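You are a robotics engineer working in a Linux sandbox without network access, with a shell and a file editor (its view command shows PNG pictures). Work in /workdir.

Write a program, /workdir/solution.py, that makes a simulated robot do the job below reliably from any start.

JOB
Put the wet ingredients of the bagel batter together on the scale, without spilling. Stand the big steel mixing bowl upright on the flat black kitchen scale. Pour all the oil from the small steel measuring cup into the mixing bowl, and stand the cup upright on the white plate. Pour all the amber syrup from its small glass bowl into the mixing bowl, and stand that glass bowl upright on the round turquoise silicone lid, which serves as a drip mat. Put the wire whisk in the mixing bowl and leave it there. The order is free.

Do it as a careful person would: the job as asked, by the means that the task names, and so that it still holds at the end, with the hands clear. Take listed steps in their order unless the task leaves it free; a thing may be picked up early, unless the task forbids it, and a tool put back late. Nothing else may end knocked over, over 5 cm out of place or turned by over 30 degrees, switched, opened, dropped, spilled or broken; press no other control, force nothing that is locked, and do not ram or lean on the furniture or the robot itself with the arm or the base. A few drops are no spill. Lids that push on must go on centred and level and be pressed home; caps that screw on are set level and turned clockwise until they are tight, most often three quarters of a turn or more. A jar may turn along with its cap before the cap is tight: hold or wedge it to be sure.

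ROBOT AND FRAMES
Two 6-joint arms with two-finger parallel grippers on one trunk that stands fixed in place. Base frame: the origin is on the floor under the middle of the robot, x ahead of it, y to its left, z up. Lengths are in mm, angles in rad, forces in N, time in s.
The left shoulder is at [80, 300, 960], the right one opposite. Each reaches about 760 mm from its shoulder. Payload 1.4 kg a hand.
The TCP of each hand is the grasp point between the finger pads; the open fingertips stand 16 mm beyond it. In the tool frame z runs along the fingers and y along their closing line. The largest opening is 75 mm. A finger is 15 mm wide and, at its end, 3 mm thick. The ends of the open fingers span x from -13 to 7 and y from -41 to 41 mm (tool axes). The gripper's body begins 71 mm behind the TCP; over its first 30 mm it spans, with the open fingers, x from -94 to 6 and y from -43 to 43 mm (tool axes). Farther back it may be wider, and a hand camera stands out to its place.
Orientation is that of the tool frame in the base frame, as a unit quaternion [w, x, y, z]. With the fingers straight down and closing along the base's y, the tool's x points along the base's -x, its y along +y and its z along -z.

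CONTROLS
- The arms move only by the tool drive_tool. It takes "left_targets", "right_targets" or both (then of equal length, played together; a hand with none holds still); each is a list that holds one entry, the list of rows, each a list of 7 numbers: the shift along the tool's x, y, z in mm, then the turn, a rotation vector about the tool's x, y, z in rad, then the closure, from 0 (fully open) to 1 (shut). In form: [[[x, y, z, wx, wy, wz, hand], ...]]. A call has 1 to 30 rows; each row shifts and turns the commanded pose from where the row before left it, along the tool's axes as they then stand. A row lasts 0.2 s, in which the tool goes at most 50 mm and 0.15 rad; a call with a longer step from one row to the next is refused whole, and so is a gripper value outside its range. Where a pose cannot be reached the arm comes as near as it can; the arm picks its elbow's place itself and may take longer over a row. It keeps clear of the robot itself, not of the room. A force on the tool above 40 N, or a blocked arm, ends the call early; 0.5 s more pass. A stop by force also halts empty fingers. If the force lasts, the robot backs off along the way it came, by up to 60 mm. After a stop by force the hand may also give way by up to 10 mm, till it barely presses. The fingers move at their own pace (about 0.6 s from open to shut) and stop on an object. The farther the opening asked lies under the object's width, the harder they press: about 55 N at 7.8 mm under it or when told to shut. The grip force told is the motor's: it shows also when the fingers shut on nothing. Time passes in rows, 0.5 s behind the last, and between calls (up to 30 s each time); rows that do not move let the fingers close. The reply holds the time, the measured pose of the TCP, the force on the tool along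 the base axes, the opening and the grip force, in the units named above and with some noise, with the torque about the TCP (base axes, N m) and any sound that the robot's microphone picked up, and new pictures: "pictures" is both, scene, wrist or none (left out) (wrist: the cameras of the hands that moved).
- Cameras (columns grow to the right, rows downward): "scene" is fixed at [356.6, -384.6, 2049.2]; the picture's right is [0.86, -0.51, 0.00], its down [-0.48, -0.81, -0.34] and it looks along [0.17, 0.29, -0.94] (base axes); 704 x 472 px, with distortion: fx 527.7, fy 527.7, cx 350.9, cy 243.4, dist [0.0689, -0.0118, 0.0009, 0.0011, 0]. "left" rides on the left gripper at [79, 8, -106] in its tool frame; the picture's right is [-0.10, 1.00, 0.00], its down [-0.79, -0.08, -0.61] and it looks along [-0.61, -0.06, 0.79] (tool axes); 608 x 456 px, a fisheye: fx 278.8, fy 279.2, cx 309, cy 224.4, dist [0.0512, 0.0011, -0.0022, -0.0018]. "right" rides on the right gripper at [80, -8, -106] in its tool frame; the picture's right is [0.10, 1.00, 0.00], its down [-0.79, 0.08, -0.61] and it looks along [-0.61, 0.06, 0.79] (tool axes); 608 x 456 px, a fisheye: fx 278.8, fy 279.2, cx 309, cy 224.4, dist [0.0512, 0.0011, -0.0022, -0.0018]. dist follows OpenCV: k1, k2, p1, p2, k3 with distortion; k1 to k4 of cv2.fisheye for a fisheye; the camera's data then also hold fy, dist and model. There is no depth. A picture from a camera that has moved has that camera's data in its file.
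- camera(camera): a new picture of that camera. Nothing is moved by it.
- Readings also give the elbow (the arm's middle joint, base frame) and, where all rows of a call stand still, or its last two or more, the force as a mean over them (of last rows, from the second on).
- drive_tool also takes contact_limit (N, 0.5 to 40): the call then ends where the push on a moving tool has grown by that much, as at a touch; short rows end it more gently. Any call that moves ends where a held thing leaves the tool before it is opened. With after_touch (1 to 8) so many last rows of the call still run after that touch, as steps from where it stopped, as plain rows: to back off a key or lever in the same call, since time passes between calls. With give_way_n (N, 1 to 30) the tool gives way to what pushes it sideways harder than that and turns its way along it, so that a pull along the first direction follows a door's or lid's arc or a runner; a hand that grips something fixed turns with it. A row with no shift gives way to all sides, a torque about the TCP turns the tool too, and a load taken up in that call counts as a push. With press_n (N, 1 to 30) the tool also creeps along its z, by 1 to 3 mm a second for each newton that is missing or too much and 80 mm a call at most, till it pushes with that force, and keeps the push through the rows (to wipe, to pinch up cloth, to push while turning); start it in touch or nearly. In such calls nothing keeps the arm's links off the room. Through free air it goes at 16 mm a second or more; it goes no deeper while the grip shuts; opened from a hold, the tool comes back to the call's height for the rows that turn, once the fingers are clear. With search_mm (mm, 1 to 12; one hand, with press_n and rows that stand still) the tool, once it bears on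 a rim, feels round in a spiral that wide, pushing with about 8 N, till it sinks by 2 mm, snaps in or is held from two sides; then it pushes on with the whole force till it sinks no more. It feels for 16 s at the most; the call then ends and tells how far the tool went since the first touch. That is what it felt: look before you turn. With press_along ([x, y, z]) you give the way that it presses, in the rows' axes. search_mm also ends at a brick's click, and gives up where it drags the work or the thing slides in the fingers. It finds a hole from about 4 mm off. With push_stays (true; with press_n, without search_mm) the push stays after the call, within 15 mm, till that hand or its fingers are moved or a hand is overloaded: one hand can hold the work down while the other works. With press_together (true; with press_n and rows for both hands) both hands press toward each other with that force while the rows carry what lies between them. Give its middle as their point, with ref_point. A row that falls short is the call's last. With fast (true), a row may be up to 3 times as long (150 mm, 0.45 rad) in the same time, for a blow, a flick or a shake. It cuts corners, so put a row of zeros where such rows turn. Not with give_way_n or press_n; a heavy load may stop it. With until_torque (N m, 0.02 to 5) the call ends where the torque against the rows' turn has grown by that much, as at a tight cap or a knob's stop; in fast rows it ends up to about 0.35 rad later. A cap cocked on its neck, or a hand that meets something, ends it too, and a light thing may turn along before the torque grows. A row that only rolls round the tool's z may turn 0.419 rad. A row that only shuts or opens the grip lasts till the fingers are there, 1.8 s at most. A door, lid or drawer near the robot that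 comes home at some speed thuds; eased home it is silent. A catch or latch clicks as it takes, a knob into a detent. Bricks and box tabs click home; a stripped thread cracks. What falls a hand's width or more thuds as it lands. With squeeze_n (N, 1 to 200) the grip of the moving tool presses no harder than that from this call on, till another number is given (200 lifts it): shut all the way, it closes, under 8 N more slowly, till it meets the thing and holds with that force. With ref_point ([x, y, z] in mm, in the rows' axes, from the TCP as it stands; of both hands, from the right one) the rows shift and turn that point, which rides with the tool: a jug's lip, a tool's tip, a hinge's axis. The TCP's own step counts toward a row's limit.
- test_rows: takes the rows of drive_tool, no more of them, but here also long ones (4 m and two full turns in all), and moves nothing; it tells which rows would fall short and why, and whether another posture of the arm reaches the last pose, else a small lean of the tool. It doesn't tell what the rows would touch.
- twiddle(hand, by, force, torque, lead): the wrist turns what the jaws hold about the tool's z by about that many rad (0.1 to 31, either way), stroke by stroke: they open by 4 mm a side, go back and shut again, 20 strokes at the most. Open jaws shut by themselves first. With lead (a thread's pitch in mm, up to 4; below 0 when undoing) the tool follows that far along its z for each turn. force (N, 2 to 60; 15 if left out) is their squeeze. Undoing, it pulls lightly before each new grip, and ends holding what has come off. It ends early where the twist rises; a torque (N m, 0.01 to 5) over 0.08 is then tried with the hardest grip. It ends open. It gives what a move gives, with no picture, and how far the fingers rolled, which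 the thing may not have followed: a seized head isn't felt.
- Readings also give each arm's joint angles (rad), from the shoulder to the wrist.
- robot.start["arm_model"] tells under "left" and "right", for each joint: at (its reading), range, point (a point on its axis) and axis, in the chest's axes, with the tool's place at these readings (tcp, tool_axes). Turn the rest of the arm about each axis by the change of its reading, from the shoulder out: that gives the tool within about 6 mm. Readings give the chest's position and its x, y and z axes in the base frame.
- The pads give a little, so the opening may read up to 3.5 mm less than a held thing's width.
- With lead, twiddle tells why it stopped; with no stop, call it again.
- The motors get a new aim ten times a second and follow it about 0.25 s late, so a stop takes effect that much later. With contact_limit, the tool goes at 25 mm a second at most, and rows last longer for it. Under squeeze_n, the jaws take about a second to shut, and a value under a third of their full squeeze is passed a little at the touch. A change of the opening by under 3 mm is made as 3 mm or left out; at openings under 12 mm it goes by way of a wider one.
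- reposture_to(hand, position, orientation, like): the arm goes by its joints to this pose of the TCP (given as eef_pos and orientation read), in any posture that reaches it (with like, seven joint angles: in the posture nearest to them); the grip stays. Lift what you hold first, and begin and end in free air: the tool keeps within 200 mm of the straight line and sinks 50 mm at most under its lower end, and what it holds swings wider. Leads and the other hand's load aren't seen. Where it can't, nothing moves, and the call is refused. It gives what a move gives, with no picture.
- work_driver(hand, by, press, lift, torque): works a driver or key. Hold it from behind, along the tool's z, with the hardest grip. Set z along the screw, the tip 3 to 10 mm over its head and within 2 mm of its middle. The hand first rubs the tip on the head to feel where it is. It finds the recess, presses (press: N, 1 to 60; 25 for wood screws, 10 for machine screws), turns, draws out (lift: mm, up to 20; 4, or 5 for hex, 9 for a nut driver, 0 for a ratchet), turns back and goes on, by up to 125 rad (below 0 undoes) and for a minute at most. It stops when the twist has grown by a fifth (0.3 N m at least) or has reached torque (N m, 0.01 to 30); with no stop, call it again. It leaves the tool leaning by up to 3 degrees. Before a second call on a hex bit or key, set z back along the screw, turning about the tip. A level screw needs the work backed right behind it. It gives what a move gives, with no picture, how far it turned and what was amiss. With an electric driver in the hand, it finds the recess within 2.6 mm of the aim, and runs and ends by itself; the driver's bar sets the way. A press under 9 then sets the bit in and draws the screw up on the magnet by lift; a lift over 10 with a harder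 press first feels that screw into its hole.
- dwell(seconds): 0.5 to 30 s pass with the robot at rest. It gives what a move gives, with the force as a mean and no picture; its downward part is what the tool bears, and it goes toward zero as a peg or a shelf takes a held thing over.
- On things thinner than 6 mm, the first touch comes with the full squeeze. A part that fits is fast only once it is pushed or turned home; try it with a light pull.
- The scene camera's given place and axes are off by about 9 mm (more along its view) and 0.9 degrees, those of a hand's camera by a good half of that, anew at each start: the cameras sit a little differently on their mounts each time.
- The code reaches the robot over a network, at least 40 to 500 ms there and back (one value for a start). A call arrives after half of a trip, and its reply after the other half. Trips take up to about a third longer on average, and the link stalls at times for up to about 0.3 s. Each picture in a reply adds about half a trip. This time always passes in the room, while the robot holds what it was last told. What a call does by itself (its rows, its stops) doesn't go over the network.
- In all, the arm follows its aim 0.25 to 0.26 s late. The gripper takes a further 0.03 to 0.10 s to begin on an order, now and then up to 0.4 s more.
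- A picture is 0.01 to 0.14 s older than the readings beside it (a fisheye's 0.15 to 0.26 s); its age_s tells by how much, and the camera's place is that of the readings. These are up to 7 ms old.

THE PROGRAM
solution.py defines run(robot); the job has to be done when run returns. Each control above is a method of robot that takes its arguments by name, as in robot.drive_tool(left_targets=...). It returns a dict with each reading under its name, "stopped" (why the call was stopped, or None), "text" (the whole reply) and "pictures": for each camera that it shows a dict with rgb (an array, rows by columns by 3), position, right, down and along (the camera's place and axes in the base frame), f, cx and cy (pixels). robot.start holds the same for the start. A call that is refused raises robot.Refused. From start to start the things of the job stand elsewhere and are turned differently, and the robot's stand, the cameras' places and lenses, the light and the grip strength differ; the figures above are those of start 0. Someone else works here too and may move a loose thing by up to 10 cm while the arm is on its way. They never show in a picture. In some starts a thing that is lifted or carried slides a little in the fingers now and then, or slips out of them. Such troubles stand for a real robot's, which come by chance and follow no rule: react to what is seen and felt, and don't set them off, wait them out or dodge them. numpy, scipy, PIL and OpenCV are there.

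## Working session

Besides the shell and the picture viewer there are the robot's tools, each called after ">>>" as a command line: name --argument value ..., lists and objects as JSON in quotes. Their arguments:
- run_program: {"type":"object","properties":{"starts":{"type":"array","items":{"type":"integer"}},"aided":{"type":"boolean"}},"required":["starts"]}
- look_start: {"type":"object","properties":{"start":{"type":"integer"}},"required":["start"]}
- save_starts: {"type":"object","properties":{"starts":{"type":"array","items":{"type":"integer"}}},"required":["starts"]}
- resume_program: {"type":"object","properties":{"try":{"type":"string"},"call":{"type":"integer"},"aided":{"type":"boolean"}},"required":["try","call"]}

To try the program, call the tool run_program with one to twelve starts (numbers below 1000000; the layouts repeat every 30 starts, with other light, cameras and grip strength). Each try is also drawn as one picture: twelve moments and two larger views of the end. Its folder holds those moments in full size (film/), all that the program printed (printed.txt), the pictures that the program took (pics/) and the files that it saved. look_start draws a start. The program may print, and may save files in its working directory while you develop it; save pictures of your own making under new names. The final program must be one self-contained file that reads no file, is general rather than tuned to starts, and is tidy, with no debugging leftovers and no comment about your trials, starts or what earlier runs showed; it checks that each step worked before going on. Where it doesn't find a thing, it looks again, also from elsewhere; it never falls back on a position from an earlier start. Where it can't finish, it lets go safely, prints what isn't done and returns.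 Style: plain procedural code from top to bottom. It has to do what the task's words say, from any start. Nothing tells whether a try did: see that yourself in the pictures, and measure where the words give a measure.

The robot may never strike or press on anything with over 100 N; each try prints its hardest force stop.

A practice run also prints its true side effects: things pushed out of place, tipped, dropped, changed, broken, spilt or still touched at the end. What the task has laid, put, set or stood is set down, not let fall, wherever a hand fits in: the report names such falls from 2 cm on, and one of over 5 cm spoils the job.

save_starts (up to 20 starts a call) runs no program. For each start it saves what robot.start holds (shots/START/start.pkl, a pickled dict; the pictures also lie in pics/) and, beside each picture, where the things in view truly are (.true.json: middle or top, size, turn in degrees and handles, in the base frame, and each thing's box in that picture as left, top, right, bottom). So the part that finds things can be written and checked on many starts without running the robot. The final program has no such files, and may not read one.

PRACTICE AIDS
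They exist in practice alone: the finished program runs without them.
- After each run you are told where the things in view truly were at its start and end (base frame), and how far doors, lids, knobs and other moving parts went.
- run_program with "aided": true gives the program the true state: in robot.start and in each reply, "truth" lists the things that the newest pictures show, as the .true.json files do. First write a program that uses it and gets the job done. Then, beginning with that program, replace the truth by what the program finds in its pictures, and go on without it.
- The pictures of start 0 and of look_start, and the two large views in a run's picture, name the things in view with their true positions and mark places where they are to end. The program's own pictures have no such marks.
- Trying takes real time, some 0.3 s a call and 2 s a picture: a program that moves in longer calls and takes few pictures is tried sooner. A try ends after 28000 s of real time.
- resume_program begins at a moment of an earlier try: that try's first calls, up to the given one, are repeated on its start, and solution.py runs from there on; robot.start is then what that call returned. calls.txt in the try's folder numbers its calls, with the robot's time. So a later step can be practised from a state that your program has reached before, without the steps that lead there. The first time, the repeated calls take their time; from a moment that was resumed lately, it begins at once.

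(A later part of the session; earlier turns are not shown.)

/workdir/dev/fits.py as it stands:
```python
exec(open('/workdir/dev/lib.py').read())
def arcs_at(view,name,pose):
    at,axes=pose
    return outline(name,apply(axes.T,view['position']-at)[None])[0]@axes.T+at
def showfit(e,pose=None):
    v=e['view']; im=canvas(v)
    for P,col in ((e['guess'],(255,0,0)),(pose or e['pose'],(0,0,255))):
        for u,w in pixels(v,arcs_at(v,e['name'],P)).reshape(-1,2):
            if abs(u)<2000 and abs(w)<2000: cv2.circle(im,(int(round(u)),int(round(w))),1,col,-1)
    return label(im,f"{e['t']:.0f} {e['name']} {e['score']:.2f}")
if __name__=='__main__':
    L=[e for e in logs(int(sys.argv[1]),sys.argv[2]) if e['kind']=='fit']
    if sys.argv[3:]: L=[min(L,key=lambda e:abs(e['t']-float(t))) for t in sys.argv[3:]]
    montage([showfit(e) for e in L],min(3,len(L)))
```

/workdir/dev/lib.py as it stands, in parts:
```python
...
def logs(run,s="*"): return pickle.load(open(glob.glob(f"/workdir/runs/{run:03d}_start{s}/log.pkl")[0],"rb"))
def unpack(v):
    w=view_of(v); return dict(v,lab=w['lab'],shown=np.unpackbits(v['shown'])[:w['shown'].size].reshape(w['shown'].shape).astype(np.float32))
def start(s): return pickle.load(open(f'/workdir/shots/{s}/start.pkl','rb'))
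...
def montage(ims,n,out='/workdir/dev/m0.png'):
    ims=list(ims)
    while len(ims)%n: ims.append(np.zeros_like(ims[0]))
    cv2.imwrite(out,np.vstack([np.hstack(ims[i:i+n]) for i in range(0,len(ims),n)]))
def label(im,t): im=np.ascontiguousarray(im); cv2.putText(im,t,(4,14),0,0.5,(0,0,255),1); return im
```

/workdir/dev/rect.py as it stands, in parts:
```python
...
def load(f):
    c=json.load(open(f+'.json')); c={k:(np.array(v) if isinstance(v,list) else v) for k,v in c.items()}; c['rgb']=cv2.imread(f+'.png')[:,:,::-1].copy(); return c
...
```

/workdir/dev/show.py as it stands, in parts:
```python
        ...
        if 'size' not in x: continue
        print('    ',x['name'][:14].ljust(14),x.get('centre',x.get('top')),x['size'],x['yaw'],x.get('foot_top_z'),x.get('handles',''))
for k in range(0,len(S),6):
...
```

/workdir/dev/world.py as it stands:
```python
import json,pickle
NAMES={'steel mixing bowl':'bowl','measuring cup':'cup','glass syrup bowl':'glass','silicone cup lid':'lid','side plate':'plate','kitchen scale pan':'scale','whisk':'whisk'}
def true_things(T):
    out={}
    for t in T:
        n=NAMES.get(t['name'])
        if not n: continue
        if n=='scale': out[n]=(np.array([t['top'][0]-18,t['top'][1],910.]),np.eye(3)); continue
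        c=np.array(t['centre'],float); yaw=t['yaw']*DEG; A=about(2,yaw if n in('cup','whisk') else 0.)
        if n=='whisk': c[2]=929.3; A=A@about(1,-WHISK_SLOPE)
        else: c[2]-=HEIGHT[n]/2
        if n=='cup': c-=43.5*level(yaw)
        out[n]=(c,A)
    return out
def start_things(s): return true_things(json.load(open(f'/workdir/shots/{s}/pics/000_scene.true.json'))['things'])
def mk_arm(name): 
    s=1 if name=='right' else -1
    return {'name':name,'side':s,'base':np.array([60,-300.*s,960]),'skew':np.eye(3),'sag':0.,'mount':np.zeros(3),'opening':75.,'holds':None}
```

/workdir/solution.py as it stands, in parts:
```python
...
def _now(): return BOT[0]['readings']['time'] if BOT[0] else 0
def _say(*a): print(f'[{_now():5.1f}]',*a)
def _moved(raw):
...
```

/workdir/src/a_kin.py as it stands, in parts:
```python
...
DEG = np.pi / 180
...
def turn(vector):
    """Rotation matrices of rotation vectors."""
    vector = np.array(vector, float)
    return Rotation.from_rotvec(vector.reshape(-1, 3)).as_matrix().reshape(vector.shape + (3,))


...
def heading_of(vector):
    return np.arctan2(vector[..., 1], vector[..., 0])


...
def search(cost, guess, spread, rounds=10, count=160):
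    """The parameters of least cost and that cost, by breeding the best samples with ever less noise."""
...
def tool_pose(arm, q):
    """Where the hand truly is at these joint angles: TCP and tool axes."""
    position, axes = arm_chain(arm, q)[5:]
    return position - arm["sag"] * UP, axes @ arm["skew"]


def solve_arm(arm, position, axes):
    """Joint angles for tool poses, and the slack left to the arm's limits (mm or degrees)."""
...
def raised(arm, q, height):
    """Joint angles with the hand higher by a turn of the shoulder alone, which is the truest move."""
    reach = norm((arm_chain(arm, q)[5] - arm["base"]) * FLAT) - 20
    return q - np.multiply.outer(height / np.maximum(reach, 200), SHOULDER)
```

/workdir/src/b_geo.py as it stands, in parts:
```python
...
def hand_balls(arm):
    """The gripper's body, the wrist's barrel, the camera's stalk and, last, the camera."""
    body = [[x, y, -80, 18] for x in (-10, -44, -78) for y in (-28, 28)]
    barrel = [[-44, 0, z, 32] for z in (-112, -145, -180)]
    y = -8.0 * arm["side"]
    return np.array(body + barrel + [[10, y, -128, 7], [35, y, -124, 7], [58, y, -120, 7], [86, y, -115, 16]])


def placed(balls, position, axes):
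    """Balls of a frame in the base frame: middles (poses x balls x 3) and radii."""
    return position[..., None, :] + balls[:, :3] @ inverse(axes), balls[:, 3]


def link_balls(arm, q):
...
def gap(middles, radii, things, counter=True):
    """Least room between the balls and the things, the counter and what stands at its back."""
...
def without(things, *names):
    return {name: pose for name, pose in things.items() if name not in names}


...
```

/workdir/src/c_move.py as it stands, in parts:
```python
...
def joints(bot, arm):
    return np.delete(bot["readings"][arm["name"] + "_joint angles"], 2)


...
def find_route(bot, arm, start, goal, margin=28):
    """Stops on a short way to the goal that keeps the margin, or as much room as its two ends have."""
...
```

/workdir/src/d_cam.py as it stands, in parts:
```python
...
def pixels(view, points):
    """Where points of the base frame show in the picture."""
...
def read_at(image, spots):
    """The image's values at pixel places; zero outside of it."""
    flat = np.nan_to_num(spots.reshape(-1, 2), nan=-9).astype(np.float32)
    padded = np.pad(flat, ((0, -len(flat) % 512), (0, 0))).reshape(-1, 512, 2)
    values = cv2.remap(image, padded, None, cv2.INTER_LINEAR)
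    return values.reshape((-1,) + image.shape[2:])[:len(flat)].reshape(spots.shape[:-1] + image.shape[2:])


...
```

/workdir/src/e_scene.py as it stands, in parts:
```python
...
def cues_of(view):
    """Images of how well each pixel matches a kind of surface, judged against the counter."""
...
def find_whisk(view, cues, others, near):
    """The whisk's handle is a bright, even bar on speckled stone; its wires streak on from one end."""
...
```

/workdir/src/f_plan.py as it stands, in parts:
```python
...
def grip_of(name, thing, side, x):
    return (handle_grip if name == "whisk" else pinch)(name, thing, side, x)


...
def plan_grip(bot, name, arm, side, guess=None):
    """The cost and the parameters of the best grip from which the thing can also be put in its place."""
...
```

```bash
cd /workdir; sed -i "s|^def _say(\*a): print(f'\[{_now():5.1f}\]',\*a)|_OUT=[None]\ndef _say(*a):\n    if _OUT[0] is None: _OUT[0]=open('dbg.txt','w')\n    print(f'[{_now():5.1f}]',*a,file=_OUT[0],flush=True)|" dev/dbg.py; grep -n "_say(\*a)" -A3 dev/dbg.py
for s in 0 1 4 5 6 7 8 9 10 11 12 13; do echo "== $s"; grep -E "TRUE MOVE|SETBACK|STOPPED|LOOK_FROM|hold bowl|GRIP bowl" runs/014_start$s/printed.txt | grep -v -E "TRUE MOVE whisk .* 'tilt': [4-6][0-9]," | uniq -f1 | cut -c1-170 | sed -E "s/change \[0. 0. 0.\] \[0. 0. 0.\] err before//; s/after \[[^]]*\]//; s/'foot_top_z'//"; done
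```

```text
8:def _say(*a):
9-    if _OUT[0] is None: _OUT[0]=open('dbg.txt','w')
10-    print(f'[{_now():5.1f}]',*a,file=_OUT[0],flush=True)
11-def _moved(raw):
== 0
[ 20.1] GRIP bowl right -1 [-130.   34.   -0.   -0.]
[ 67.6]   hold bowl 0.55 width 6.3  [-14.   7.  60.]  tilt 2->2 {'yaw': -171.0, 'tilt': 0, : [910
[ 91.1]   ** TRUE MOVE bowl [157. 319.  18.] to [650. -42. 928.] {'yaw': -103.0, 'tilt': 0, : [928.0, 1053.0]}
[222.0]   ** TRUE MOVE glass [ 52. -82. -78.] to [ 718. -355.  930.] {'yaw': 98.0, 'tilt': 0, : [930.0, 980.0]}
[335.1]   ** TRUE MOVE cup [ 76. 100. -97.] to [481. 341. 916.] {'yaw': -4.0, 'tilt': 0, : [916.0, 968.0]}
== 1
[ 20.1] GRIP bowl right 1 [92. 33.  0.  0.]
[ 64.4]   hold bowl 0.55 width 7.8  [ 1.  5. 64.]  tilt 3->3 {'yaw': -5.0, 'tilt': 0, : [910.0, 1035
[ 89.5]   ** TRUE MOVE bowl [148. 315.  18.] to [ 633. -143.  928.] {'yaw': -7.0, 'tilt': 0, : [928.0, 1053.0]}
[121.2]   ** TRUE MOVE bowl [ 6. 23.  0.] to [ 639. -120.  928.] {'yaw': -2.0, 'tilt': 0, : [928.0, 1053.0]}
[226.7]   ** TRUE MOVE glass [ 82. -90. -67.] to [ 737. -439.  930.] {'yaw': -146.0, 'tilt': 0, : [930.0, 980.0]}
[358.1]   ** TRUE MOVE cup [120. -41. -73.] to [508. 151. 916.] {'yaw': -74.0, 'tilt': 0, : [916.0, 968.0]}
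[381.0]   ** TRUE MOVE whisk [-13. -81.   0.] to [ 427. -231.  929.] {'yaw': 90.0, 'tilt': 0, : [910.0, 963.0]}
[434.7]   ** TRUE MOVE whisk [-44. 293.   0.] to [364.  63. 929.] {'yaw': 50.0, 'tilt': 0, : [0.0, 53.0]}
== 4
[ 18.1] GRIP bowl left 1 [-5. 33.  0. -0.]
[ 60.1]   hold bowl 0.59 width 7.0  [-10.  41.  41.]  tilt 6->6 {'yaw': -90.0, 'tilt': 0, : [910.
SETBACK the left arm did not get through (None)
[ 89.5]   ** TRUE MOVE bowl [135. 267.  18.] to [645.  47. 928.] {'yaw': -88.0, 'tilt': 0, : [928.0, 1053.0]}
[ 89.5] GRIP bowl right -1 [-13.  33.   0.   0.]
[134.7]   hold bowl 0.57 width 7.8  [-36. -18.  46.]  tilt 6->6 {'yaw': -88.0, 'tilt': 0, : [928.
[155.2]   ** TRUE MOVE bowl [-20. -14.   0.] to [625.  33. 928.] {'yaw': -89.0, 'tilt': 0, : [928.0, 1053.0]}
[182.7]   ** TRUE MOVE bowl [2. 8. 0.] to [627.  41. 928.] {'yaw': -87.0, 'tilt': 0, : [928.0, 1053.0]}
[286.8]   ** TRUE MOVE glass [ 56. -83. -74.] to [ 711. -280.  930.] {'yaw': 12.0, 'tilt': 0, : [930.0, 980.0]}
[399.6]   ** TRUE MOVE cup [ 94.  85. -85.] to [471. 411. 916.] {'yaw': 52.0, 'tilt': 0, : [916.0, 968.0]}
== 5
[ 18.4] GRIP bowl right -1 [-46.  33.   0.   0.]
[ 62.8]   hold bowl 0.52 width 7.8  [-12.  -2.  59.]  tilt 2->2 {'yaw': 10.0, 'tilt': 0, : [910.0
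[ 88.5]   ** TRUE MOVE bowl [158. 335.  18.] to [644.  46. 928.] {'yaw': 67.0, 'tilt': 0, : [928.0, 1053.0]}
[218.1]   ** TRUE MOVE glass [ 54. -82. -74.] to [ 711. -280.  930.] {'yaw': -152.0, 'tilt': 0, : [930.0, 980.0]}
[330.7]   ** TRUE MOVE cup [143.  -6. -55.] to [492. 351. 916.] {'yaw': 11.0, 'tilt': 0, : [916.0, 968.0]}
[366.8]   ** TRUE MOVE whisk [ 27. -55.   0.] to [452. -28. 929.] {'yaw': -78.0, 'tilt': 0, : [910.0, 963.0]}
SETBACK the left hand's camera does not show the whisk
== 6
[ 19.4] GRIP bowl right -1 [-48.  33.   0.  -0.]
[ 64.6]   hold bowl 0.53 width 12.9  [-3.  9. 62.]  tilt 4->4 {'yaw': -90.0, 'tilt': 0, : [910.0, 10
[ 95.5]   ** TRUE MOVE bowl [150. 276.  18.] to [660. 106. 928.] {'yaw': 8.0, 'tilt': 0, : [928.0, 1053.0]}
[216.6]   ** TRUE MOVE glass [ 66. -67. -69.] to [ 695. -280.  930.] {'yaw': 97.0, 'tilt': 0, : [930.0, 980.0]}
[326.2]   ** TRUE MOVE cup [100.  83. -78.] to [492. 430. 916.] {'yaw': 27.0, 'tilt': 0, : [916.0, 968.0]}
== 7
[ 20.0] GRIP bowl right -1 [-52.  32.  -0.   0.]
[ 64.2]   hold bowl 0.54 width 6.5  [-7.  3. 60.]  tilt 2->2 {'yaw': -90.0, 'tilt': 0, : [910.0, 103
[ 88.8]   ** TRUE MOVE bowl [128. 262.  18.] to [638. -58. 928.] {'yaw': -25.0, 'tilt': 0, : [928.0, 1053.0]}
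[122.8]   ** TRUE MOVE bowl [ -6. 104.  -2.] to [632.  46. 926.] {'yaw': -20.0, 'tilt': 12, : [892.0, 1083.0]}
[122.8]   ** TRUE MOVE cup [ 5. 14.  0.] to [694. 174. 910.] {'yaw': -13.0, 'tilt': 0, : [910.0, 962.0]}
[205.2]   ** TRUE MOVE bowl [-13.   2.  -2.] to [619.  48. 924.] {'yaw': -14.0, 'tilt': 21, : [871.0, 1101.0]}
[205.2]   ** TRUE MOVE cup [ 4. 11.  0.] to [698. 185. 910.] {'yaw': -19.0, 'tilt': 0, : [910.0, 962.0]}
[230.4]   ** TRUE MOVE glass [ 66. -77. -67.] to [ 719. -348.  930.] {'yaw': 5.0, 'tilt': 0, : [930.0, 980.0]}
[272.4]   ** TRUE MOVE bowl [-1. 34. -6.] to [618.  82. 918.] {'yaw': -18.0, 'tilt': 11, : [886.0, 1073.0]}
[349.7]   ** TRUE MOVE cup [137.  32. -67.] to [492. 328. 916.] {'yaw': 30.0, 'tilt': 0, : [916.0, 968.0]}
[368.5] LOOK_FROM_HAND right whisk call 129
[454.5]   ** TRUE MOVE bowl [-8.  6. -1.] to [611.  88. 916.] {'yaw': -7.0, 'tilt': 9, : [891.0, 1066.0]}
== 8
[ 19.6] GRIP bowl right -1 [-38.  32.   0.  -0.]
[ 63.6]   hold bowl 0.50 width 6.2  [ 3.  5. 63.]  tilt 3->3 {'yaw': -85.0, 'tilt': 0, : [910.0, 103
[ 95.7]   ** TRUE MOVE bowl [144. 321.  18.] to [649.  49. 928.] {'yaw': 20.0, 'tilt': 0, : [928.0, 1053.0]}
[233.4]   ** TRUE MOVE glass [ 81. -63. -69.] to [ 724. -253.  930.] {'yaw': 64.0, 'tilt': 0, : [930.0, 980.0]}
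[271.2] STOPPED drive_tool stopped in row 10 (left hand): the held thing left the tool; the commanded pose is now the measured one
SETBACK the left arm did not get through (stopped in row 10 (left hand): the held thing left the tool; the commanded pose is now the measured one)
[281.1]   ** TRUE MOVE cup [-34.  12.   0.] to [655. 272. 910.] {'yaw': -29.0, 'tilt': 0, : [910.0, 962.0]}
[395.3]   ** TRUE MOVE cup [ 95.  91. -98.] to [492. 340. 916.] {'yaw': -14.0, 'tilt': 0, : [916.0, 968.0]}
== 9
[ 22.9] GRIP bowl right 1 [87. 33. -0. -0.]
[ 68.2]   hold bowl 0.55 width 6.0  [-25.  -3.  54.]  tilt 3->3 {'yaw': -90.0, 'tilt': 0, : [910.
[ 93.6]   ** TRUE MOVE bowl [128. 269.  18.] to [638.  49. 928.] {'yaw': -91.0, 'tilt': 0, : [928.0, 1053.0]}
[121.9]   ** TRUE MOVE bowl [1. 5. 0.] to [639.  54. 928.] {'yaw': -90.0, 'tilt': 0, : [928.0, 1053.0]}
[240.2]   ** TRUE MOVE glass [ 66. -74. -83.] to [ 716. -290.  930.] {'yaw': 74.0, 'tilt': 0, : [930.0, 980.0]}
[366.6]   ** TRUE MOVE cup [ 91.  93. -84.] to [486. 370. 916.] {'yaw': 3.0, 'tilt': 0, : [916.0, 968.0]}
[443.5]   ** TRUE MOVE whisk [165. -37.   0.] to [594.   6. 929.] {'yaw': 68.0, 'tilt': 149, : [917.0, 1115.0]}
== 10
[ 21.7] GRIP bowl right -1 [-63.  32.   0.  -0.]
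[ 67.6]   hold bowl 0.52 width 7.6  [-12.  11.  56.]  tilt 3->3 {'yaw': -90.0, 'tilt': 0, : [910.
[ 90.8]   ** TRUE MOVE bowl [132. 263.  18.] to [ 642. -157.  928.] {'yaw': -77.0, 'tilt': 0, : [928.0, 1053.0]}
[118.0]   ** TRUE MOVE bowl [1. 6. 0.] to [ 643. -151.  928.] {'yaw': -77.0, 'tilt': 0, : [928.0, 1053.0]}
[236.9]   ** TRUE MOVE glass [ 55. -82. -68.] to [ 716. -437.  930.] {'yaw': -15.0, 'tilt': 0, : [930.0, 980.0]}
SETBACK no safe way to pour from the cup
[315.8]   ** TRUE MOVE cup [122. -77. -53.] to [467. 198. 916.] {'yaw': -8.0, 'tilt': 0, : [916.0, 968.0]}
[445.9]   ** TRUE MOVE cup [ 131.   27. -100.] to [459. 210. 916.] {'yaw': 3.0, 'tilt': 0, : [916.0, 968.0]}
== 11
[ 17.7] GRIP bowl right 1 [42. 33. -0.  0.]
[ 59.0]   hold bowl 0.56 width 6.0  [-4. -8. 63.]  tilt 4->4 {'yaw': -90.0, 'tilt': 0, : [910.0, 103
[ 83.7]   ** TRUE MOVE bowl [124. 271.  18.] to [634. -49. 928.] {'yaw': -113.0, 'tilt': 0, : [928.0, 1053.0]}
[208.3]   ** TRUE MOVE glass [ 56. -75. -92.] to [ 710. -359.  930.] {'yaw': 27.0, 'tilt': 0, : [930.0, 980.0]}
[323.9]   ** TRUE MOVE cup [108.  90. -97.] to [508. 275. 916.] {'yaw': -19.0, 'tilt': 0, : [916.0, 968.0]}
== 12
[ 20.3] GRIP bowl right -1 [-46.  32.  -0.   0.]
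[ 65.3]   hold bowl 0.54 width 7.7  [-16.   0.  53.]  tilt 3->3 {'yaw': -90.0, 'tilt': 0, : [910.
[ 88.8]   ** TRUE MOVE bowl [133. 270.  18.] to [643. -50. 928.] {'yaw': -77.0, 'tilt': 0, : [928.0, 1053.0]}
[221.2]   ** TRUE MOVE glass [ 53. -86. -75.] to [ 712. -354.  930.] {'yaw': 112.0, 'tilt': 0, : [930.0, 980.0]}
[343.7]   ** TRUE MOVE cup [114.  55. -75.] to [515. 269. 916.] {'yaw': -32.0, 'tilt': 0, : [916.0, 968.0]}
== 13
[ 16.3]   ** TRUE MOVE bowl [-5. -7.  0.] to [ 507. -251.  910.] {'yaw': 92.0, 'tilt': 0, : [910.0, 1035.0]}
[ 21.1] GRIP bowl left -1 [-93.  33.   0.  -0.]
[ 66.7]   hold bowl 0.57 width 6.5  [-30.  46.  38.]  tilt 6->6 {'yaw': 92.0, 'tilt': 0, : [910.0
[ 90.7]   ** TRUE MOVE bowl [129. 303.  18.] to [636.  52. 928.] {'yaw': 95.0, 'tilt': 0, : [928.0, 1053.0]}
[223.5]   ** TRUE MOVE glass [ 50. -72. -75.] to [ 708. -275.  930.] {'yaw': -114.0, 'tilt': 6, : [925.0, 985.0]}
[337.5]   ** TRUE MOVE cup [ 72. 103. -93.] to [538. 335. 916.] {'yaw': -55.0, 'tilt': 0, : [916.0, 968.0]}
```

```bash
cd /workdir; for s in 7 1 9 10; do echo "== $s"; awk '/TAKE glass/{p=1} p{print} /POUR right/{if(p)exit}' runs/014_start$s/printed.txt | cut -c1-200; done; ls runs/014_start7/film; grep -n -E " (9[0-9]|1[0-2][0-9])\.[0-9] s" runs/014_start7/calls.txt | tr '\n' ';'
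```

```text
== 7
[ 88.8] TAKE glass call 38
[ 88.8] GRIP glass right 1 [53. 33. 24.  6.]
[105.9]   find radi glass match 0.99 edge 0.73 at [ 811. -225.  910.] err [10. -6.  0.] moved [0. 0. 0.]
[107.7]   sight glass True 0.64 shift [-5. 12.  0.] skew [-2.4  0.7 -2.4] sag -7.9 err [5. 6. 0.]
[122.8]   settle 6 calls, off [ 0.9 -0.4 -1.5] 0.5 deg
[122.8]   ** TRUE MOVE bowl [ -6. 104.  -2.] to [632.  46. 926.] {'yaw': -20.0, 'tilt': 12, 'foot_top_z': [892.0, 1083.0]}
[122.8]   ** TRUE MOVE cup [ 5. 14.  0.] to [694. 174. 910.] {'yaw': -13.0, 'tilt': 0, 'foot_top_z': [910.0, 962.0]}
[123.7]   sight glass True 0.43 shift [ 6. -3.  0.] skew [-3.4  0.1 -1.4] sag -8.3 err [10.  3.  0.]
[128.8]   settle 3 calls, off [-0.5  0.2 -1.2] 0.2 deg
[132.5]   lower 2 calls, left -3.7 lag -6.3
[140.8]   hold glass 0.48 width 5.8 change [-4.  2.  7.] [-0. -7. -1.] err before [1. 3. 4.] after [8. 3. 4.] tilt 2->6 {'yaw': 8.0, 'tilt': 7, 'foot_top_z': [958.0, 1022.0]}
[140.8] POUR right call 58
== 1
[ 89.5] TAKE glass call 40
[ 89.5] GRIP glass right 1 [67. 29. 30. 14.]
[106.3]   find radi glass match 0.78 edge 0.65 at [ 802. -245.  910.] err [ 6. 12.  0.] moved [-0.  0.  0.]
[107.9]   sight glass True 0.53 shift [-6. -1.  0.] skew [-1.7  2.8  1.1] sag -1.3 err [ 0. 11.  0.]
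[121.2]   settle 4 calls, off [0.3 1.1 2.5] 0.2 deg
[121.2]   ** TRUE MOVE bowl [ 6. 23.  0.] to [ 639. -120.  928.] {'yaw': -2.0, 'tilt': 0, 'foot_top_z': [928.0, 1053.0]}
[122.1]   sight glass True 0.34 shift [ -1. -12.   0.] skew [-2.7  1.3  1.7] sag -3.3 err [-1. -1.  0.]
[126.1]   settle 2 calls, off [-0.9  0.9  0.9] 0.4 deg
[132.9]   lower 5 calls, left 5.2 lag 12.9
[139.4]   hold glass 0.44 width 3.4 change [2. 1. 7.] [-1. -4.  2.] err before [-4. -3. -1.] after [ 1. -3. -6.] tilt 2->2 {'yaw': -133.0, 'tilt': 6, 'foot_top_z': [951.0, 1014.0]}
[139.4] POUR right call 60
== 9
[ 93.6] TAKE glass call 37
[ 93.6] GRIP glass right 1 [62. 31. 36.  7.]
[111.0]   find radi glass match 0.94 edge 0.70 at [793. -85. 910.] err [-6.  2.  0.] moved [0. 0. 0.]
[113.2]   sight glass True 0.66 shift [-0. -2.  0.] skew [ 0.9 -2.1 -1. ] sag 9.2 err [-6.  0.  0.]
[121.9]   settle 1 calls, off [ 1.7  0.6 -1.8] 0.5 deg
[121.9]   ** TRUE MOVE bowl [1. 5. 0.] to [639.  54. 928.] {'yaw': -90.0, 'tilt': 0, 'foot_top_z': [928.0, 1053.0]}
[123.0]   sight glass True 0.42 shift [ 8. -1.  0.] skew [ 1.3 -1.8 -1.2] sag 8.8 err [ 2. -1.  0.]
[132.9]   settle 6 calls, off [-1.3 -0.2 -1.3] 0.6 deg
[139.4]   lower 4 calls, left -2.0 lag -1.3
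[148.1]   hold glass 0.44 width 5.4 change [-7. -0.  6.] [ -1. -10.  -1.] err before [ 1.  2. -5.] after [10. -1. -2.] tilt 1->9 {'yaw': 90.0, 'tilt': 8, 'foot_top_z': [974.0, 1038.0]}
[148.1] POUR right call 57
== 10
[ 90.8] TAKE glass call 35
[ 90.8] GRIP glass right 1 [61. 29. 28. 10.]
[107.5]   find radi glass match 0.99 edge 0.74 at [ 812. -282.  910.] err [4. 1. 0.] moved [0. 0. 0.]
[109.4]   sight glass True 0.67 shift [-5.  2.  0.] skew [ 1.3 -0.9 -0.5] sag 2.9 err [-1.  3.  0.]
[118.0]   settle 1 calls, off [ 0.2 -0.4 -0.4] 0.2 deg
[118.0]   ** TRUE MOVE bowl [1. 6. 0.] to [ 643. -151.  928.] {'yaw': -77.0, 'tilt': 0, 'foot_top_z': [928.0, 1053.0]}
[119.0]   sight glass True 0.44 shift [9. 0. 0.] skew [ 1.9  0.  -0.4] sag 1.8 err [8. 3. 0.]
[132.5]   settle 9 calls, off [ 0.2  0.5 -4.5] 0.2 deg
[141.0]   lower 6 calls, left -1.8 lag 5.8
[148.9]   hold glass 0.47 width 5.8 change [-5.  2.  1.] [-1. -4.  1.] err before [ 3. -0.  2.] after [7. 1. 6.] tilt 2->3 {'yaw': 5.0, 'tilt': 3, 'foot_top_z': [958.0, 1013.0]}
[148.9] POUR right call 60
00_0s.png
01_20s.png
02_61s.png
03_88s.png
04_106s.png
05_140s.png
06_205s.png
07_245s.png
08_275s.png
09_343s.png
10_431s.png
11_455s.png
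39:39 99.7 s drive_tool;40:40 105.9 s drive_tool;41:41 106.1 s camera;42:42 107.7 s drive_tool;43:43 114.3 s drive_tool;44:44 116.1 s drive_tool;45:45 117.5 s drive_tool;46:46 119.1 s drive_tool;47:47 120.3 s drive_tool;48:48 121.4 s drive_tool;49:49 122.8 s drive_tool;50:50 123.7 s drive_tool;51:51 126.4 s drive_tool;52:52 127.7 s drive_tool;53:53 128.8 s drive_tool;
```

View /workdir/runs/014_start7/film.png

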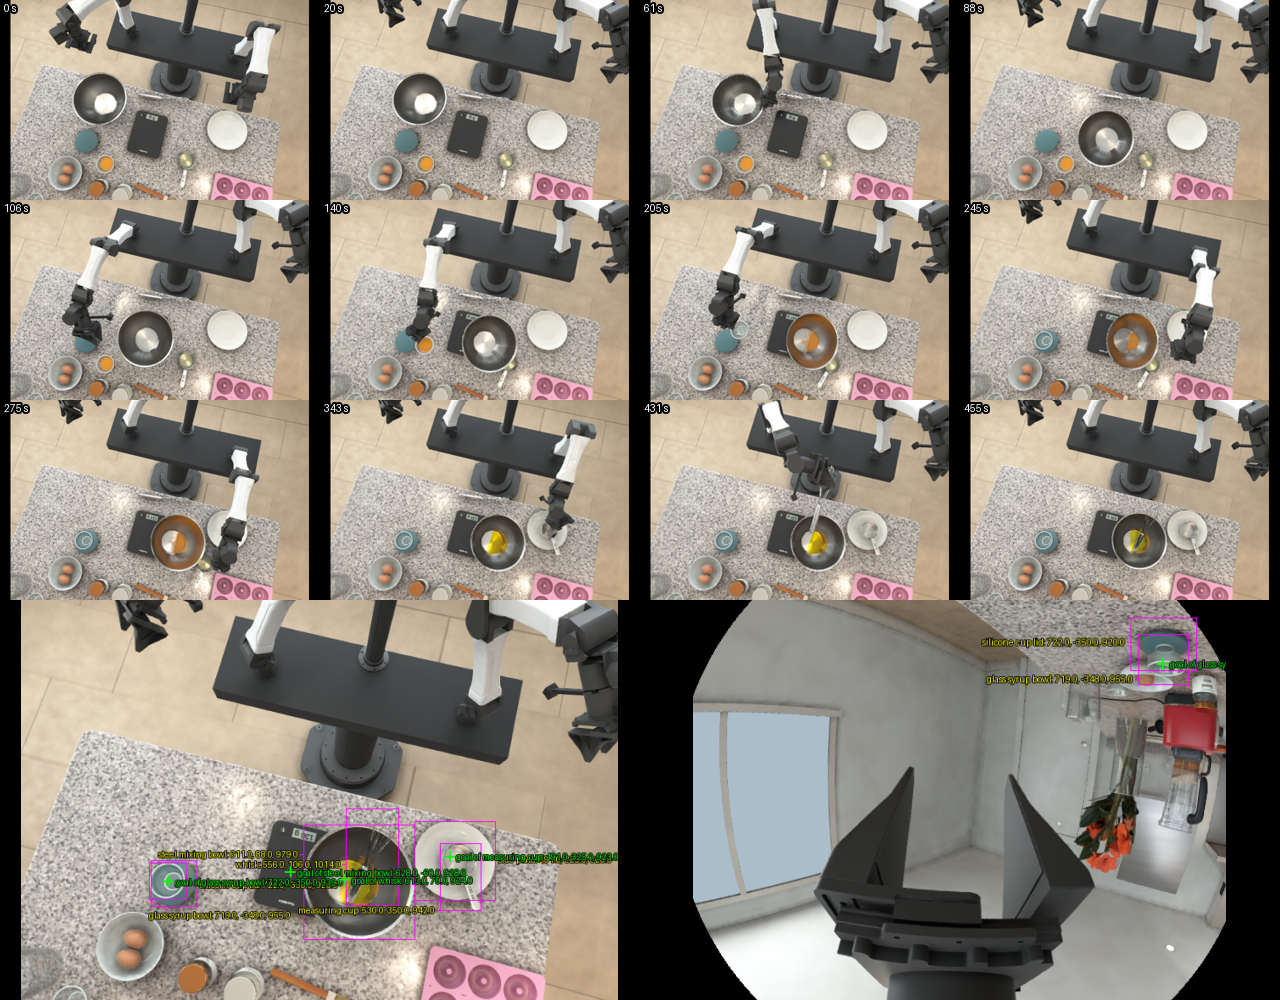

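```bash
cd /workdir; cat > dev/t21.py <<'E'
exec(open('/workdir/dev/lib.py').read())
import re
run,s,t=int(sys.argv[1]),sys.argv[2],float(sys.argv[3])
L=logs(run,s); e=min([e for e in L if e['kind']=='scene'],key=lambda e:abs(e['t']-t))
bot={'things':dict(e['things']),'arms':e['arms'],'readings':e['readings'],'emptied':set()}
arm=bot['arms'][1]
line=[l for l in open(f'/workdir/runs/{run:03d}_start{s}/printed.txt') if 'sight glass' in l][0]
sh,sk=[np.array(x.split(),float) for x in re.findall(r'\[([-0-9. ]+)\]',line)[1:3]]
arm['skew']=turn(sk*DEG); arm['sag']=float(re.search(r'sag (\S+)',line)[1])
bot['things']={n:(p[0]+sh,p[1]) for n,p in bot['things'].items()}
print('bowl believed',bot['things']['bowl'][0],'true',e['truth']['bowl'][0])
c,x=plan_grip(bot,'glass',arm,1); print('cost',c,x[:4]/DEG)
g=solve_arm(arm,*grip_of('glass',bot['things']['glass'],1,x)[0])[0]
above=raised(arm,g,50); q0=joints(bot,arm)
route=np.array([q0]+find_route(bot,arm,q0,above)+[g])
np.set_printoptions(precision=2); print(route); np.set_printoptions(precision=0)
B={'bowl':bot['things']['bowl']}
for a,b in zip(route,route[1:]):
    for q in np.linspace(a,b,6):
        P=tool_pose(arm,q); h,hr=placed(hand_balls(arm),*P); l,lr=link_balls(arm,q)
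        print('tcp',P[0],'cam',h[-1],'links',round(float(gap(l,lr,B,False))),'hand',round(float(gap(h[:-4],hr[:-4],B,False))),'stalk',round(float(gap(h[-4:],hr[-4:],B,False))),'slack',round(float(solve_arm(arm,*P)[1])))
    print()
E
python3 dev/t21.py 14 7 106
```

```text
bowl believed [642.8 -49.  928. ] true [638.  -58.  927.5]
cost 19.235865890373603 [49.4 32.8 28.8  8.2]
[[-0.11  1.03  0.56  0.75  1.16  1.6 ]
 [-0.11  1.03  0.56  0.75  1.16  1.6 ]
 [-0.04  0.88  0.54  0.58  1.89  0.9 ]
 [ 0.11  1.16  0.42  0.42  1.89  0.9 ]
 [ 0.11  1.23  0.42  0.42  1.89  0.9 ]]
tcp [ 712. -265. 1014.] cam [ 606. -221. 1101.] links 158 hand 168 stalk 53 slack 7
tcp [ 712. -265. 1014.] cam [ 606. -221. 1101.] links 158 hand 168 stalk 53 slack 7
tcp [ 712. -265. 1014.] cam [ 606. -221. 1101.] links 158 hand 168 stalk 53 slack 7
tcp [ 712. -265. 1014.] cam [ 606. -221. 1101.] links 158 hand 168 stalk 53 slack 7
tcp [ 712. -265. 1014.] cam [ 606. -221. 1101.] links 158 hand 168 stalk 53 slack 7
tcp [ 712. -265. 1014.] cam [ 606. -221. 1101.] links 158 hand 168 stalk 53 slack 7

tcp [ 712. -265. 1014.] cam [ 606. -221. 1101.] links 158 hand 168 stalk 53 slack 7
tcp [ 719. -278. 1026.] cam [ 606. -218. 1092.] links 158 hand 168 stalk 44 slack 6
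tcp [ 725. -293. 1041.] cam [ 609. -220. 1084.] links 158 hand 168 stalk 40 slack 6
tcp [ 729. -309. 1059.] cam [ 613. -227. 1080.] links 158 hand 168 stalk 43 slack 6
tcp [ 729. -327. 1080.] cam [ 617. -238. 1080.] links 158 hand 168 stalk 52 slack 6
tcp [ 726. -346. 1105.] cam [ 618. -252. 1084.] links 158 hand 168 stalk 67 slack 6

tcp [ 726. -346. 1105.] cam [ 618. -252. 1084.] links 158 hand 168 stalk 67 slack 6
tcp [ 739. -326. 1086.] cam [ 629. -236. 1065.] links 158 hand 168 stalk 45 slack 5
tcp [ 750. -306. 1066.] cam [ 637. -219. 1045.] links 158 hand 168 stalk 26 slack 4
tcp [ 760. -285. 1046.] cam [ 645. -202. 1025.] links 158 hand 168 stalk 18 slack 3
tcp [ 768. -264. 1026.] cam [ 651. -184. 1005.] links 158 hand 57 stalk 4 slack 3
tcp [ 775. -242. 1005.] cam [ 655. -166.  984.] links 73 hand 35 stalk -6 slack 2

tcp [ 775. -242. 1005.] cam [ 655. -166.  984.] links 73 hand 35 stalk -6 slack 2
tcp [ 775. -242.  995.] cam [ 655. -165.  975.] links 68 hand 35 stalk -2 slack 2
tcp [ 776. -242.  985.] cam [ 655. -165.  967.] links 61 hand 36 stalk 1 slack 2
tcp [ 776. -242.  975.] cam [ 655. -165.  959.] links 55 hand 38 stalk 6 slack 2
tcp [ 776. -242.  965.] cam [ 655. -166.  950.] links 48 hand 34 stalk 11 slack 2
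tcp [ 776. -242.  955.] cam [ 655. -166.  942.] links 42 hand 32 stalk 17 slack 2
```

```bash
cd /workdir; awk '/TAKE bowl/{p=1} p{print} /PARK/{if(p)exit}' runs/014_start4/printed.txt | cut -c1-220; head -5 runs/014_start13/printed.txt | cut -c1-200; head -16 runs/014_start13/calls.txt | tr '\n' ';'; python3 - <<'E'
import pickle,numpy as np
for s in (13,):
    d=pickle.load(open(f'/workdir/shots/{s}/start.pkl','rb'))
    print({k:d[k] for k in d if 'pos' in k or 'joint' in k})
import glob
J={'left':[], 'right':[]}
for f in glob.glob('/workdir/shots/*/start.pkl'):
    d=pickle.load(open(f,'rb'))
    for h in J: J[h].append(d[h+'_eef_pos'])
for h in J: print(h,np.min(J[h],0),np.max(J[h],0))
E
grep -A12 "PUT right call" runs/014_start13/printed.txt | sed -n 1,14p | cut -c1-200; grep "TRUE MOVE glass" runs/014_start13/printed.txt
```

```text
[ 18.1] TAKE bowl call 13
[ 18.1] GRIP bowl left 1 [-5. 33.  0. -0.]
[ 39.6]   find radi bowl match 0.68 edge 0.63 at [ 507. -234.  910.] err [ -3. -14.   0.] moved [-2.  1.  0.]
[ 41.0]   sight bowl True 0.59 shift [13. 30.  0.] skew [-2.   2.   0.2] sag -3.1 err [11. 16.  0.]
[ 49.0]   settle 1 calls, off [0.1 0.  1.1] 0.4 deg
[ 50.6]   settle 1 calls, off [-0.3 -0.6  0.5] 0.4 deg
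[ 55.4]   lower 4 calls, left -1.7 lag 6.9
[ 60.1]   hold bowl 0.59 width 7.0 change [0. 0. 0.] [0. 0. 0.] err before [-10.  41.  41.] after [-10.  41.  41.] tilt 6->6 {'yaw': -90.0, 'tilt': 0, 'foot_top_z': [910.0, 1035.0]}
[ 60.1] PUT left call 27
[ 60.1]   hold bowl 0.59 width 7.0 change [0. 0. 0.] [0. 0. 0.] err before [-10.  41.  41.] after [-10.  41.  41.] tilt 6->6 {'yaw': -90.0, 'tilt': 0, 'foot_top_z': [910.0, 1035.0]}
[ 72.2]   settle 7 calls, off [-0.4  0.3 -0.3] 0.5 deg
[ 78.0]   lower 5 calls, left -1.5 lag -22.8
[ 78.0] LET_GO left call 40
[ 81.5] PARK left call 42
[  8.5] mount left [5.3 0.1 6.1]
[  8.5] PARK left call 4
[ 16.3]   ** TRUE MOVE bowl [-5. -7.  0.] to [ 507. -251.  910.] {'yaw': 92.0, 'tilt': 0, 'foot_top_z': [910.0, 1035.0]}
[ 18.9] mount right [-0.9  0.3  4.4]
[ 18.9] PARK right call 10
1 4.7 s drive_tool;2 5.9 s drive_tool;3 6.8 s drive_tool;4 8.5 s drive_tool;5 9.7 s drive_tool;6 10.7 s reposture_to;7 15.2 s drive_tool;8 16.3 s drive_tool;9 17.3 s drive_tool;10 18.9 s drive_tool;11 20.1 s drive_tool;12 21.1 s reposture_to;13 21.3 s camera;14 34.7 s drive_tool;15 41.8 s drive_tool;16 42.1 s camera;{'left_eef_pos': [306.1, 300.0, 884.3], 'left_joint angles': [0.005, 0.14, 0.0, 2.065, 0.935, 1.578, -0.003], 'right_eef_pos': [295.9, -377.6, 885.4], 'right_joint angles': [-0.271, 0.126, 0.0, 2.075, 0.925, 1.569, -0.278], 'chest position': [-0.1, 0.0, 960.2]}
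left [292.  245.1 884.2] [ 308.3  377.3 1033.5]
right [ 213.7 -614.4  884. ] [ 306.4 -302.1 1034.8]
[194.2] PUT right call 67
[200.7]   find radi lid match 0.02 NONE
[202.2]   sight lid True 0.53 shift [ -2. -10.   0.] skew [5.  4.2 3.3] sag 19.4 err [-4. -4.  0.]
[203.8]   hold glass 0.47 width 5.3 change [-1. -0.  1.] [-0. -0. -0.] err before [13.  7.  4.] after [15.  6.  4.] tilt 13->13 {'yaw': -103.0, 'tilt': 16, 'foot_top_z': [989.0, 1070.0]}
[209.1]   settle 1 calls, off [-0.9 -0.3  1.6] 0.1 deg
[213.5]   lower 3 calls, left 9.4 lag 8.2
[213.5] LET_GO right call 76
[218.1] PARK right call 78
[223.5]   ** TRUE MOVE glass [ 50. -72. -75.] to [ 708. -275.  930.] {'yaw': -114.0, 'tilt': 6, 'foot_top_z': [925.0, 985.0]}
[223.5]   find radi bowl match 0.46 edge 0.60 at [635.  51. 928.] err [-1. -1.  0.] moved [10.  2.  0.]
[223.5]   find radi scale match 0.42 NONE
[223.5]   find radi plate match 0.90 edge 0.56 at [537. 341. 910.] err [-1.  9.  0.] moved [-0. -0.  0.]
[223.5]   find radi lid match 0.73 edge 0.54 at [ 725. -278.  910.] err [-4. -5.  0.] moved [-1. -1.  0.]
--
[223.5]   ** TRUE MOVE glass [ 50. -72. -75.] to [ 708. -275.  930.] {'yaw': -114.0, 'tilt': 6, 'foot_top_z': [925.0, 985.0]}
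```

```bash
cd /workdir; cat > dev/t22.py <<'E'
exec(open('/workdir/dev/lib.py').read())
for s in (0,1,4,5,6,7,8,9,10,11,12,13):
    L=logs(14,s); things={}; out=[]
    for e in L:
        if e['kind']=='scene': things=e['things']; continue
        if e['name']!='whisk' or e['guess'][0][2]>940 or e['pivot'] is None: continue
        v=unpack(e['view']); c=cues_of(v)
        p,m=find_whisk(v,c,without(things,'whisk'),e['guess'][0])
        T=e['truth']['whisk']
        out.append(f"h{e['pivot'][2]-929:.0f} m {m:.2f} e {((p[0]-T[0])@T[1])[:2].round()} {(heading_of(T[1].T@p[1][:,0]))/DEG:.0f} | fit {e['score']:.2f} e {((e['pose'][0]-T[0])@T[1])[:2].round()}")
    print(s,'  ##  '.join(out))
E
python3 dev/t22.py; python3 dev/fits.py 14 1 378.3 381.9 394.8; cp dev/m0.png dev/m1.png;  python3 dev/fits.py 14 7 368.5 389.7 400.5; python3 -c "
import cv2,numpy as np
cv2.imwrite('/workdir/dev/m0.png',np.vstack([cv2.imread('/workdir/dev/m1.png'),cv2.imread('/workdir/dev/m0.png')]))"
```

```text
0 h113 m 0.57 e [-89.  -7.] -178 | fit 0.52 e [ 0. -1.]  ##  h48 m 0.47 e [-62. 231.] 86 | fit 0.41 e [1. 2.]
1 h113 m 0.61 e [-154.   -1.] 180 | fit 0.46 e [2. 2.]  ##  h52 m 0.56 e [-31.  -1.] 3 | fit 0.34 e [75.  4.]
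4 h110 m 0.68 e [ 6. -1.] 0 | fit 0.50 e [ 5. -5.]  ##  h46 m 0.52 e [3. 2.] 0 | fit 0.53 e [ 7. -3.]
5 h111 m 0.92 e [ 7. -6.] -3 | fit 0.48 e [-4. -1.]  ##  h48 m 0.87 e [19. -9.] -3 | fit 0.46 e [ 2. -5.]
6 h113 m 0.72 e [-164.   -5.] -177 | fit 0.46 e [-7. -1.]  ##  h53 m 0.54 e [-56.  -1.] 0 | fit 0.51 e [-3.  0.]
7 h113 m 0.61 e [-7. -8.] -3 | fit 0.29 e [-41.  27.]  ##  h108 m 0.71 e [-10.  -6.] 0 | fit 0.38 e [-45.   5.]  ##  h51 m 0.51 e [54. 24.] -6 | fit 0.38 e [-43.  20.]
8 h113 m 0.67 e [-3. -4.] 0 | fit 0.47 e [-2. -2.]  ##  h50 m 0.48 e [-87.  -2.] -177 | fit 0.51 e [-5. -1.]
9 h110 m 0.69 e [9. 5.] 0 | fit 0.49 e [10.  2.]  ##  h52 m 0.51 e [6. 5.] 0 | fit 0.50 e [7. 2.]
10 h110 m 0.68 e [-154.    2.] 180 | fit 0.46 e [4. 1.]  ##  h50 m 0.52 e [2. 2.] 0 | fit 0.40 e [ 3. -2.]
11 h110 m 0.63 e [-146.    2.] 180 | fit 0.48 e [ 9. -2.]  ##  h47 m 0.48 e [-74.  -1.] 180 | fit 0.42 e [10. -3.]
12 h115 m 0.66 e [-164.    2.] 180 | fit 0.49 e [-6. -3.]  ##  h52 m 0.52 e [-86.  -1.] 180 | fit 0.50 e [-4. -5.]
13 h110 m 0.66 e [-126.    6.] 177 | fit 0.45 e [23. -2.]  ##  h52 m 0.46 e [15.  1.] -3 | fit 0.40 e [20. -2.]
```

View /workdir/dev/m0.png

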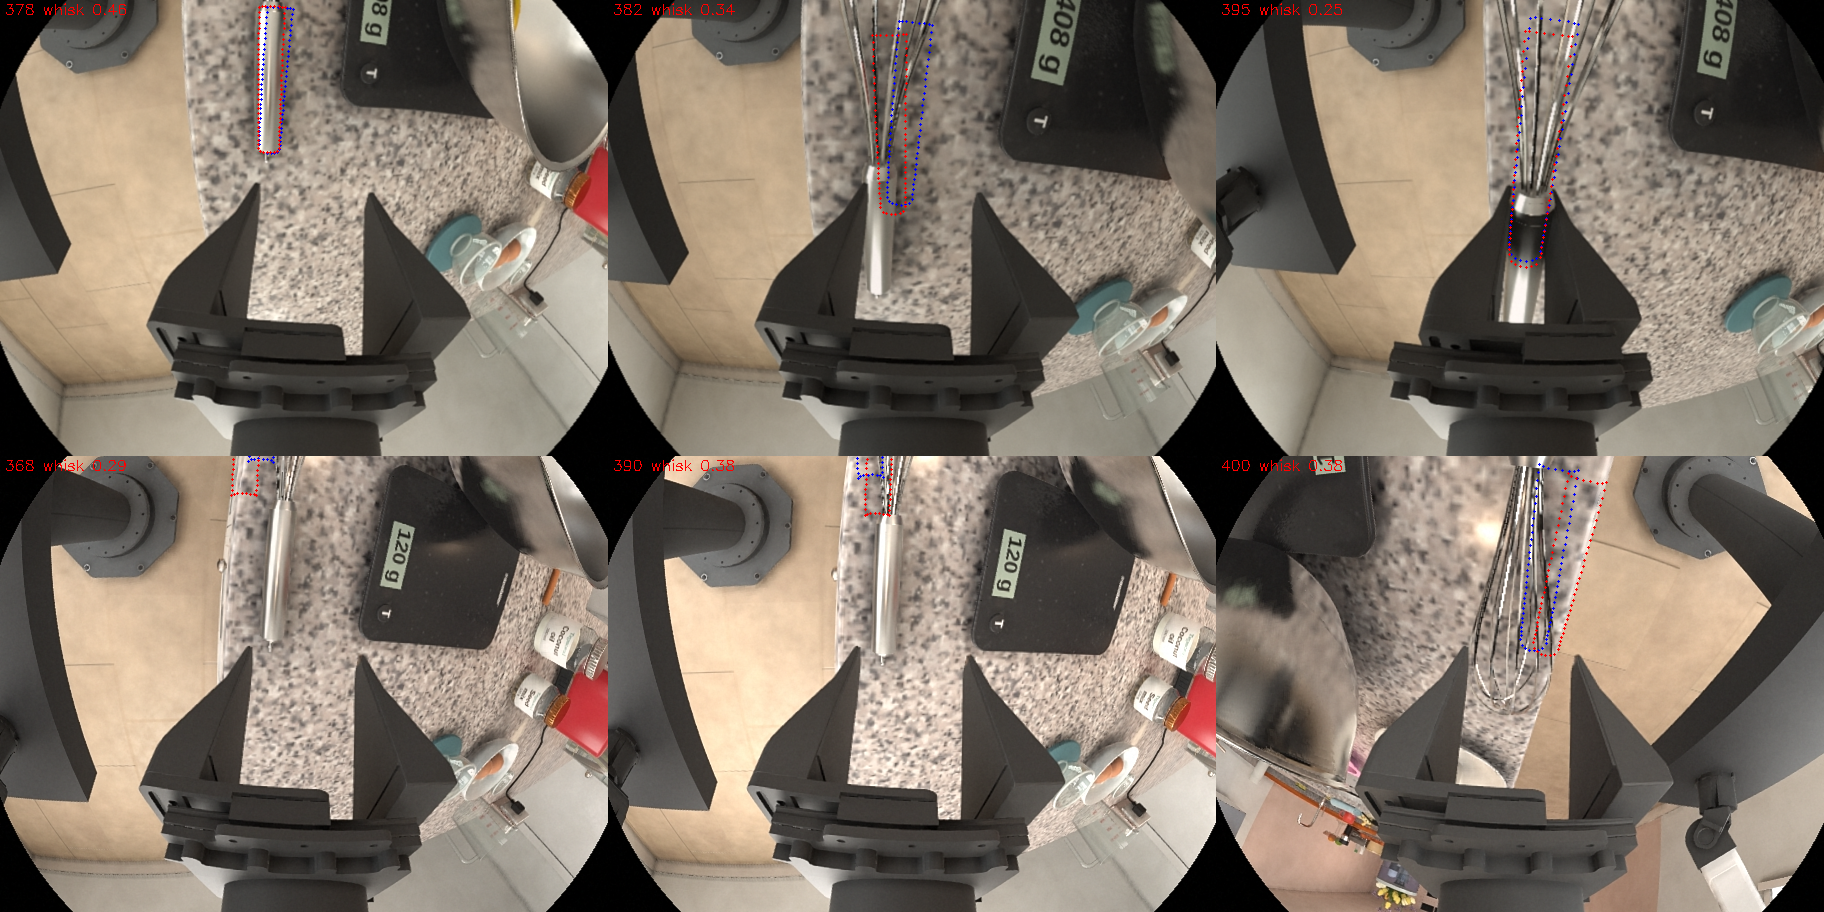

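```bash
cd /workdir; cat > dev/t23.py <<'E'
exec(open('/workdir/dev/lib.py').read())
V=[]
for run,ss in ((14,(0,1,4,5,6,7,8,9,10,11,12,13)),(13,(5,19))):
  for s in ss:
    L=logs(run,s); things={}
    for e in L:
        if e['kind']=='scene': things=e['things']; continue
        if e['name']!='whisk' or e['guess'][0][2]>940 or e['pivot'] is None: continue
        V.append((s,e,things))
pickle.dump(V,open('/workdir/dev/whisk_views.pkl','wb'))
ims=[]
for s,e,things in V:
    if e['pivot'][2]>1000: continue
    v=unpack(e['view']); T=e['truth']['whisk']
    g=np.stack(np.meshgrid(np.arange(-220,120,1.5),np.arange(-90,90,1.5),[0.],indexing='ij'),-1)[:,:,0]
    P=T[0]+g@T[1].T
    sp=pixels(v,P); im=read_at(v['rgb'].astype(np.float32),sp)*read_at(v['shown'],sp)[...,None]
    l=np.log(read_at(v['lab'][...,0].copy(),sp)+5); d=cv2.GaussianBlur(np.abs(cv2.Sobel(l,-1,0,1)),(0,0),1.5)
    ims.append(np.vstack([label(im[...,::-1].astype(np.uint8),str(s)),np.uint8(np.clip(d*600,0,255))[...,None].repeat(3,2)]))
montage(ims,len(ims))
E
python3 dev/t23.py
```

```text
(no output)
```

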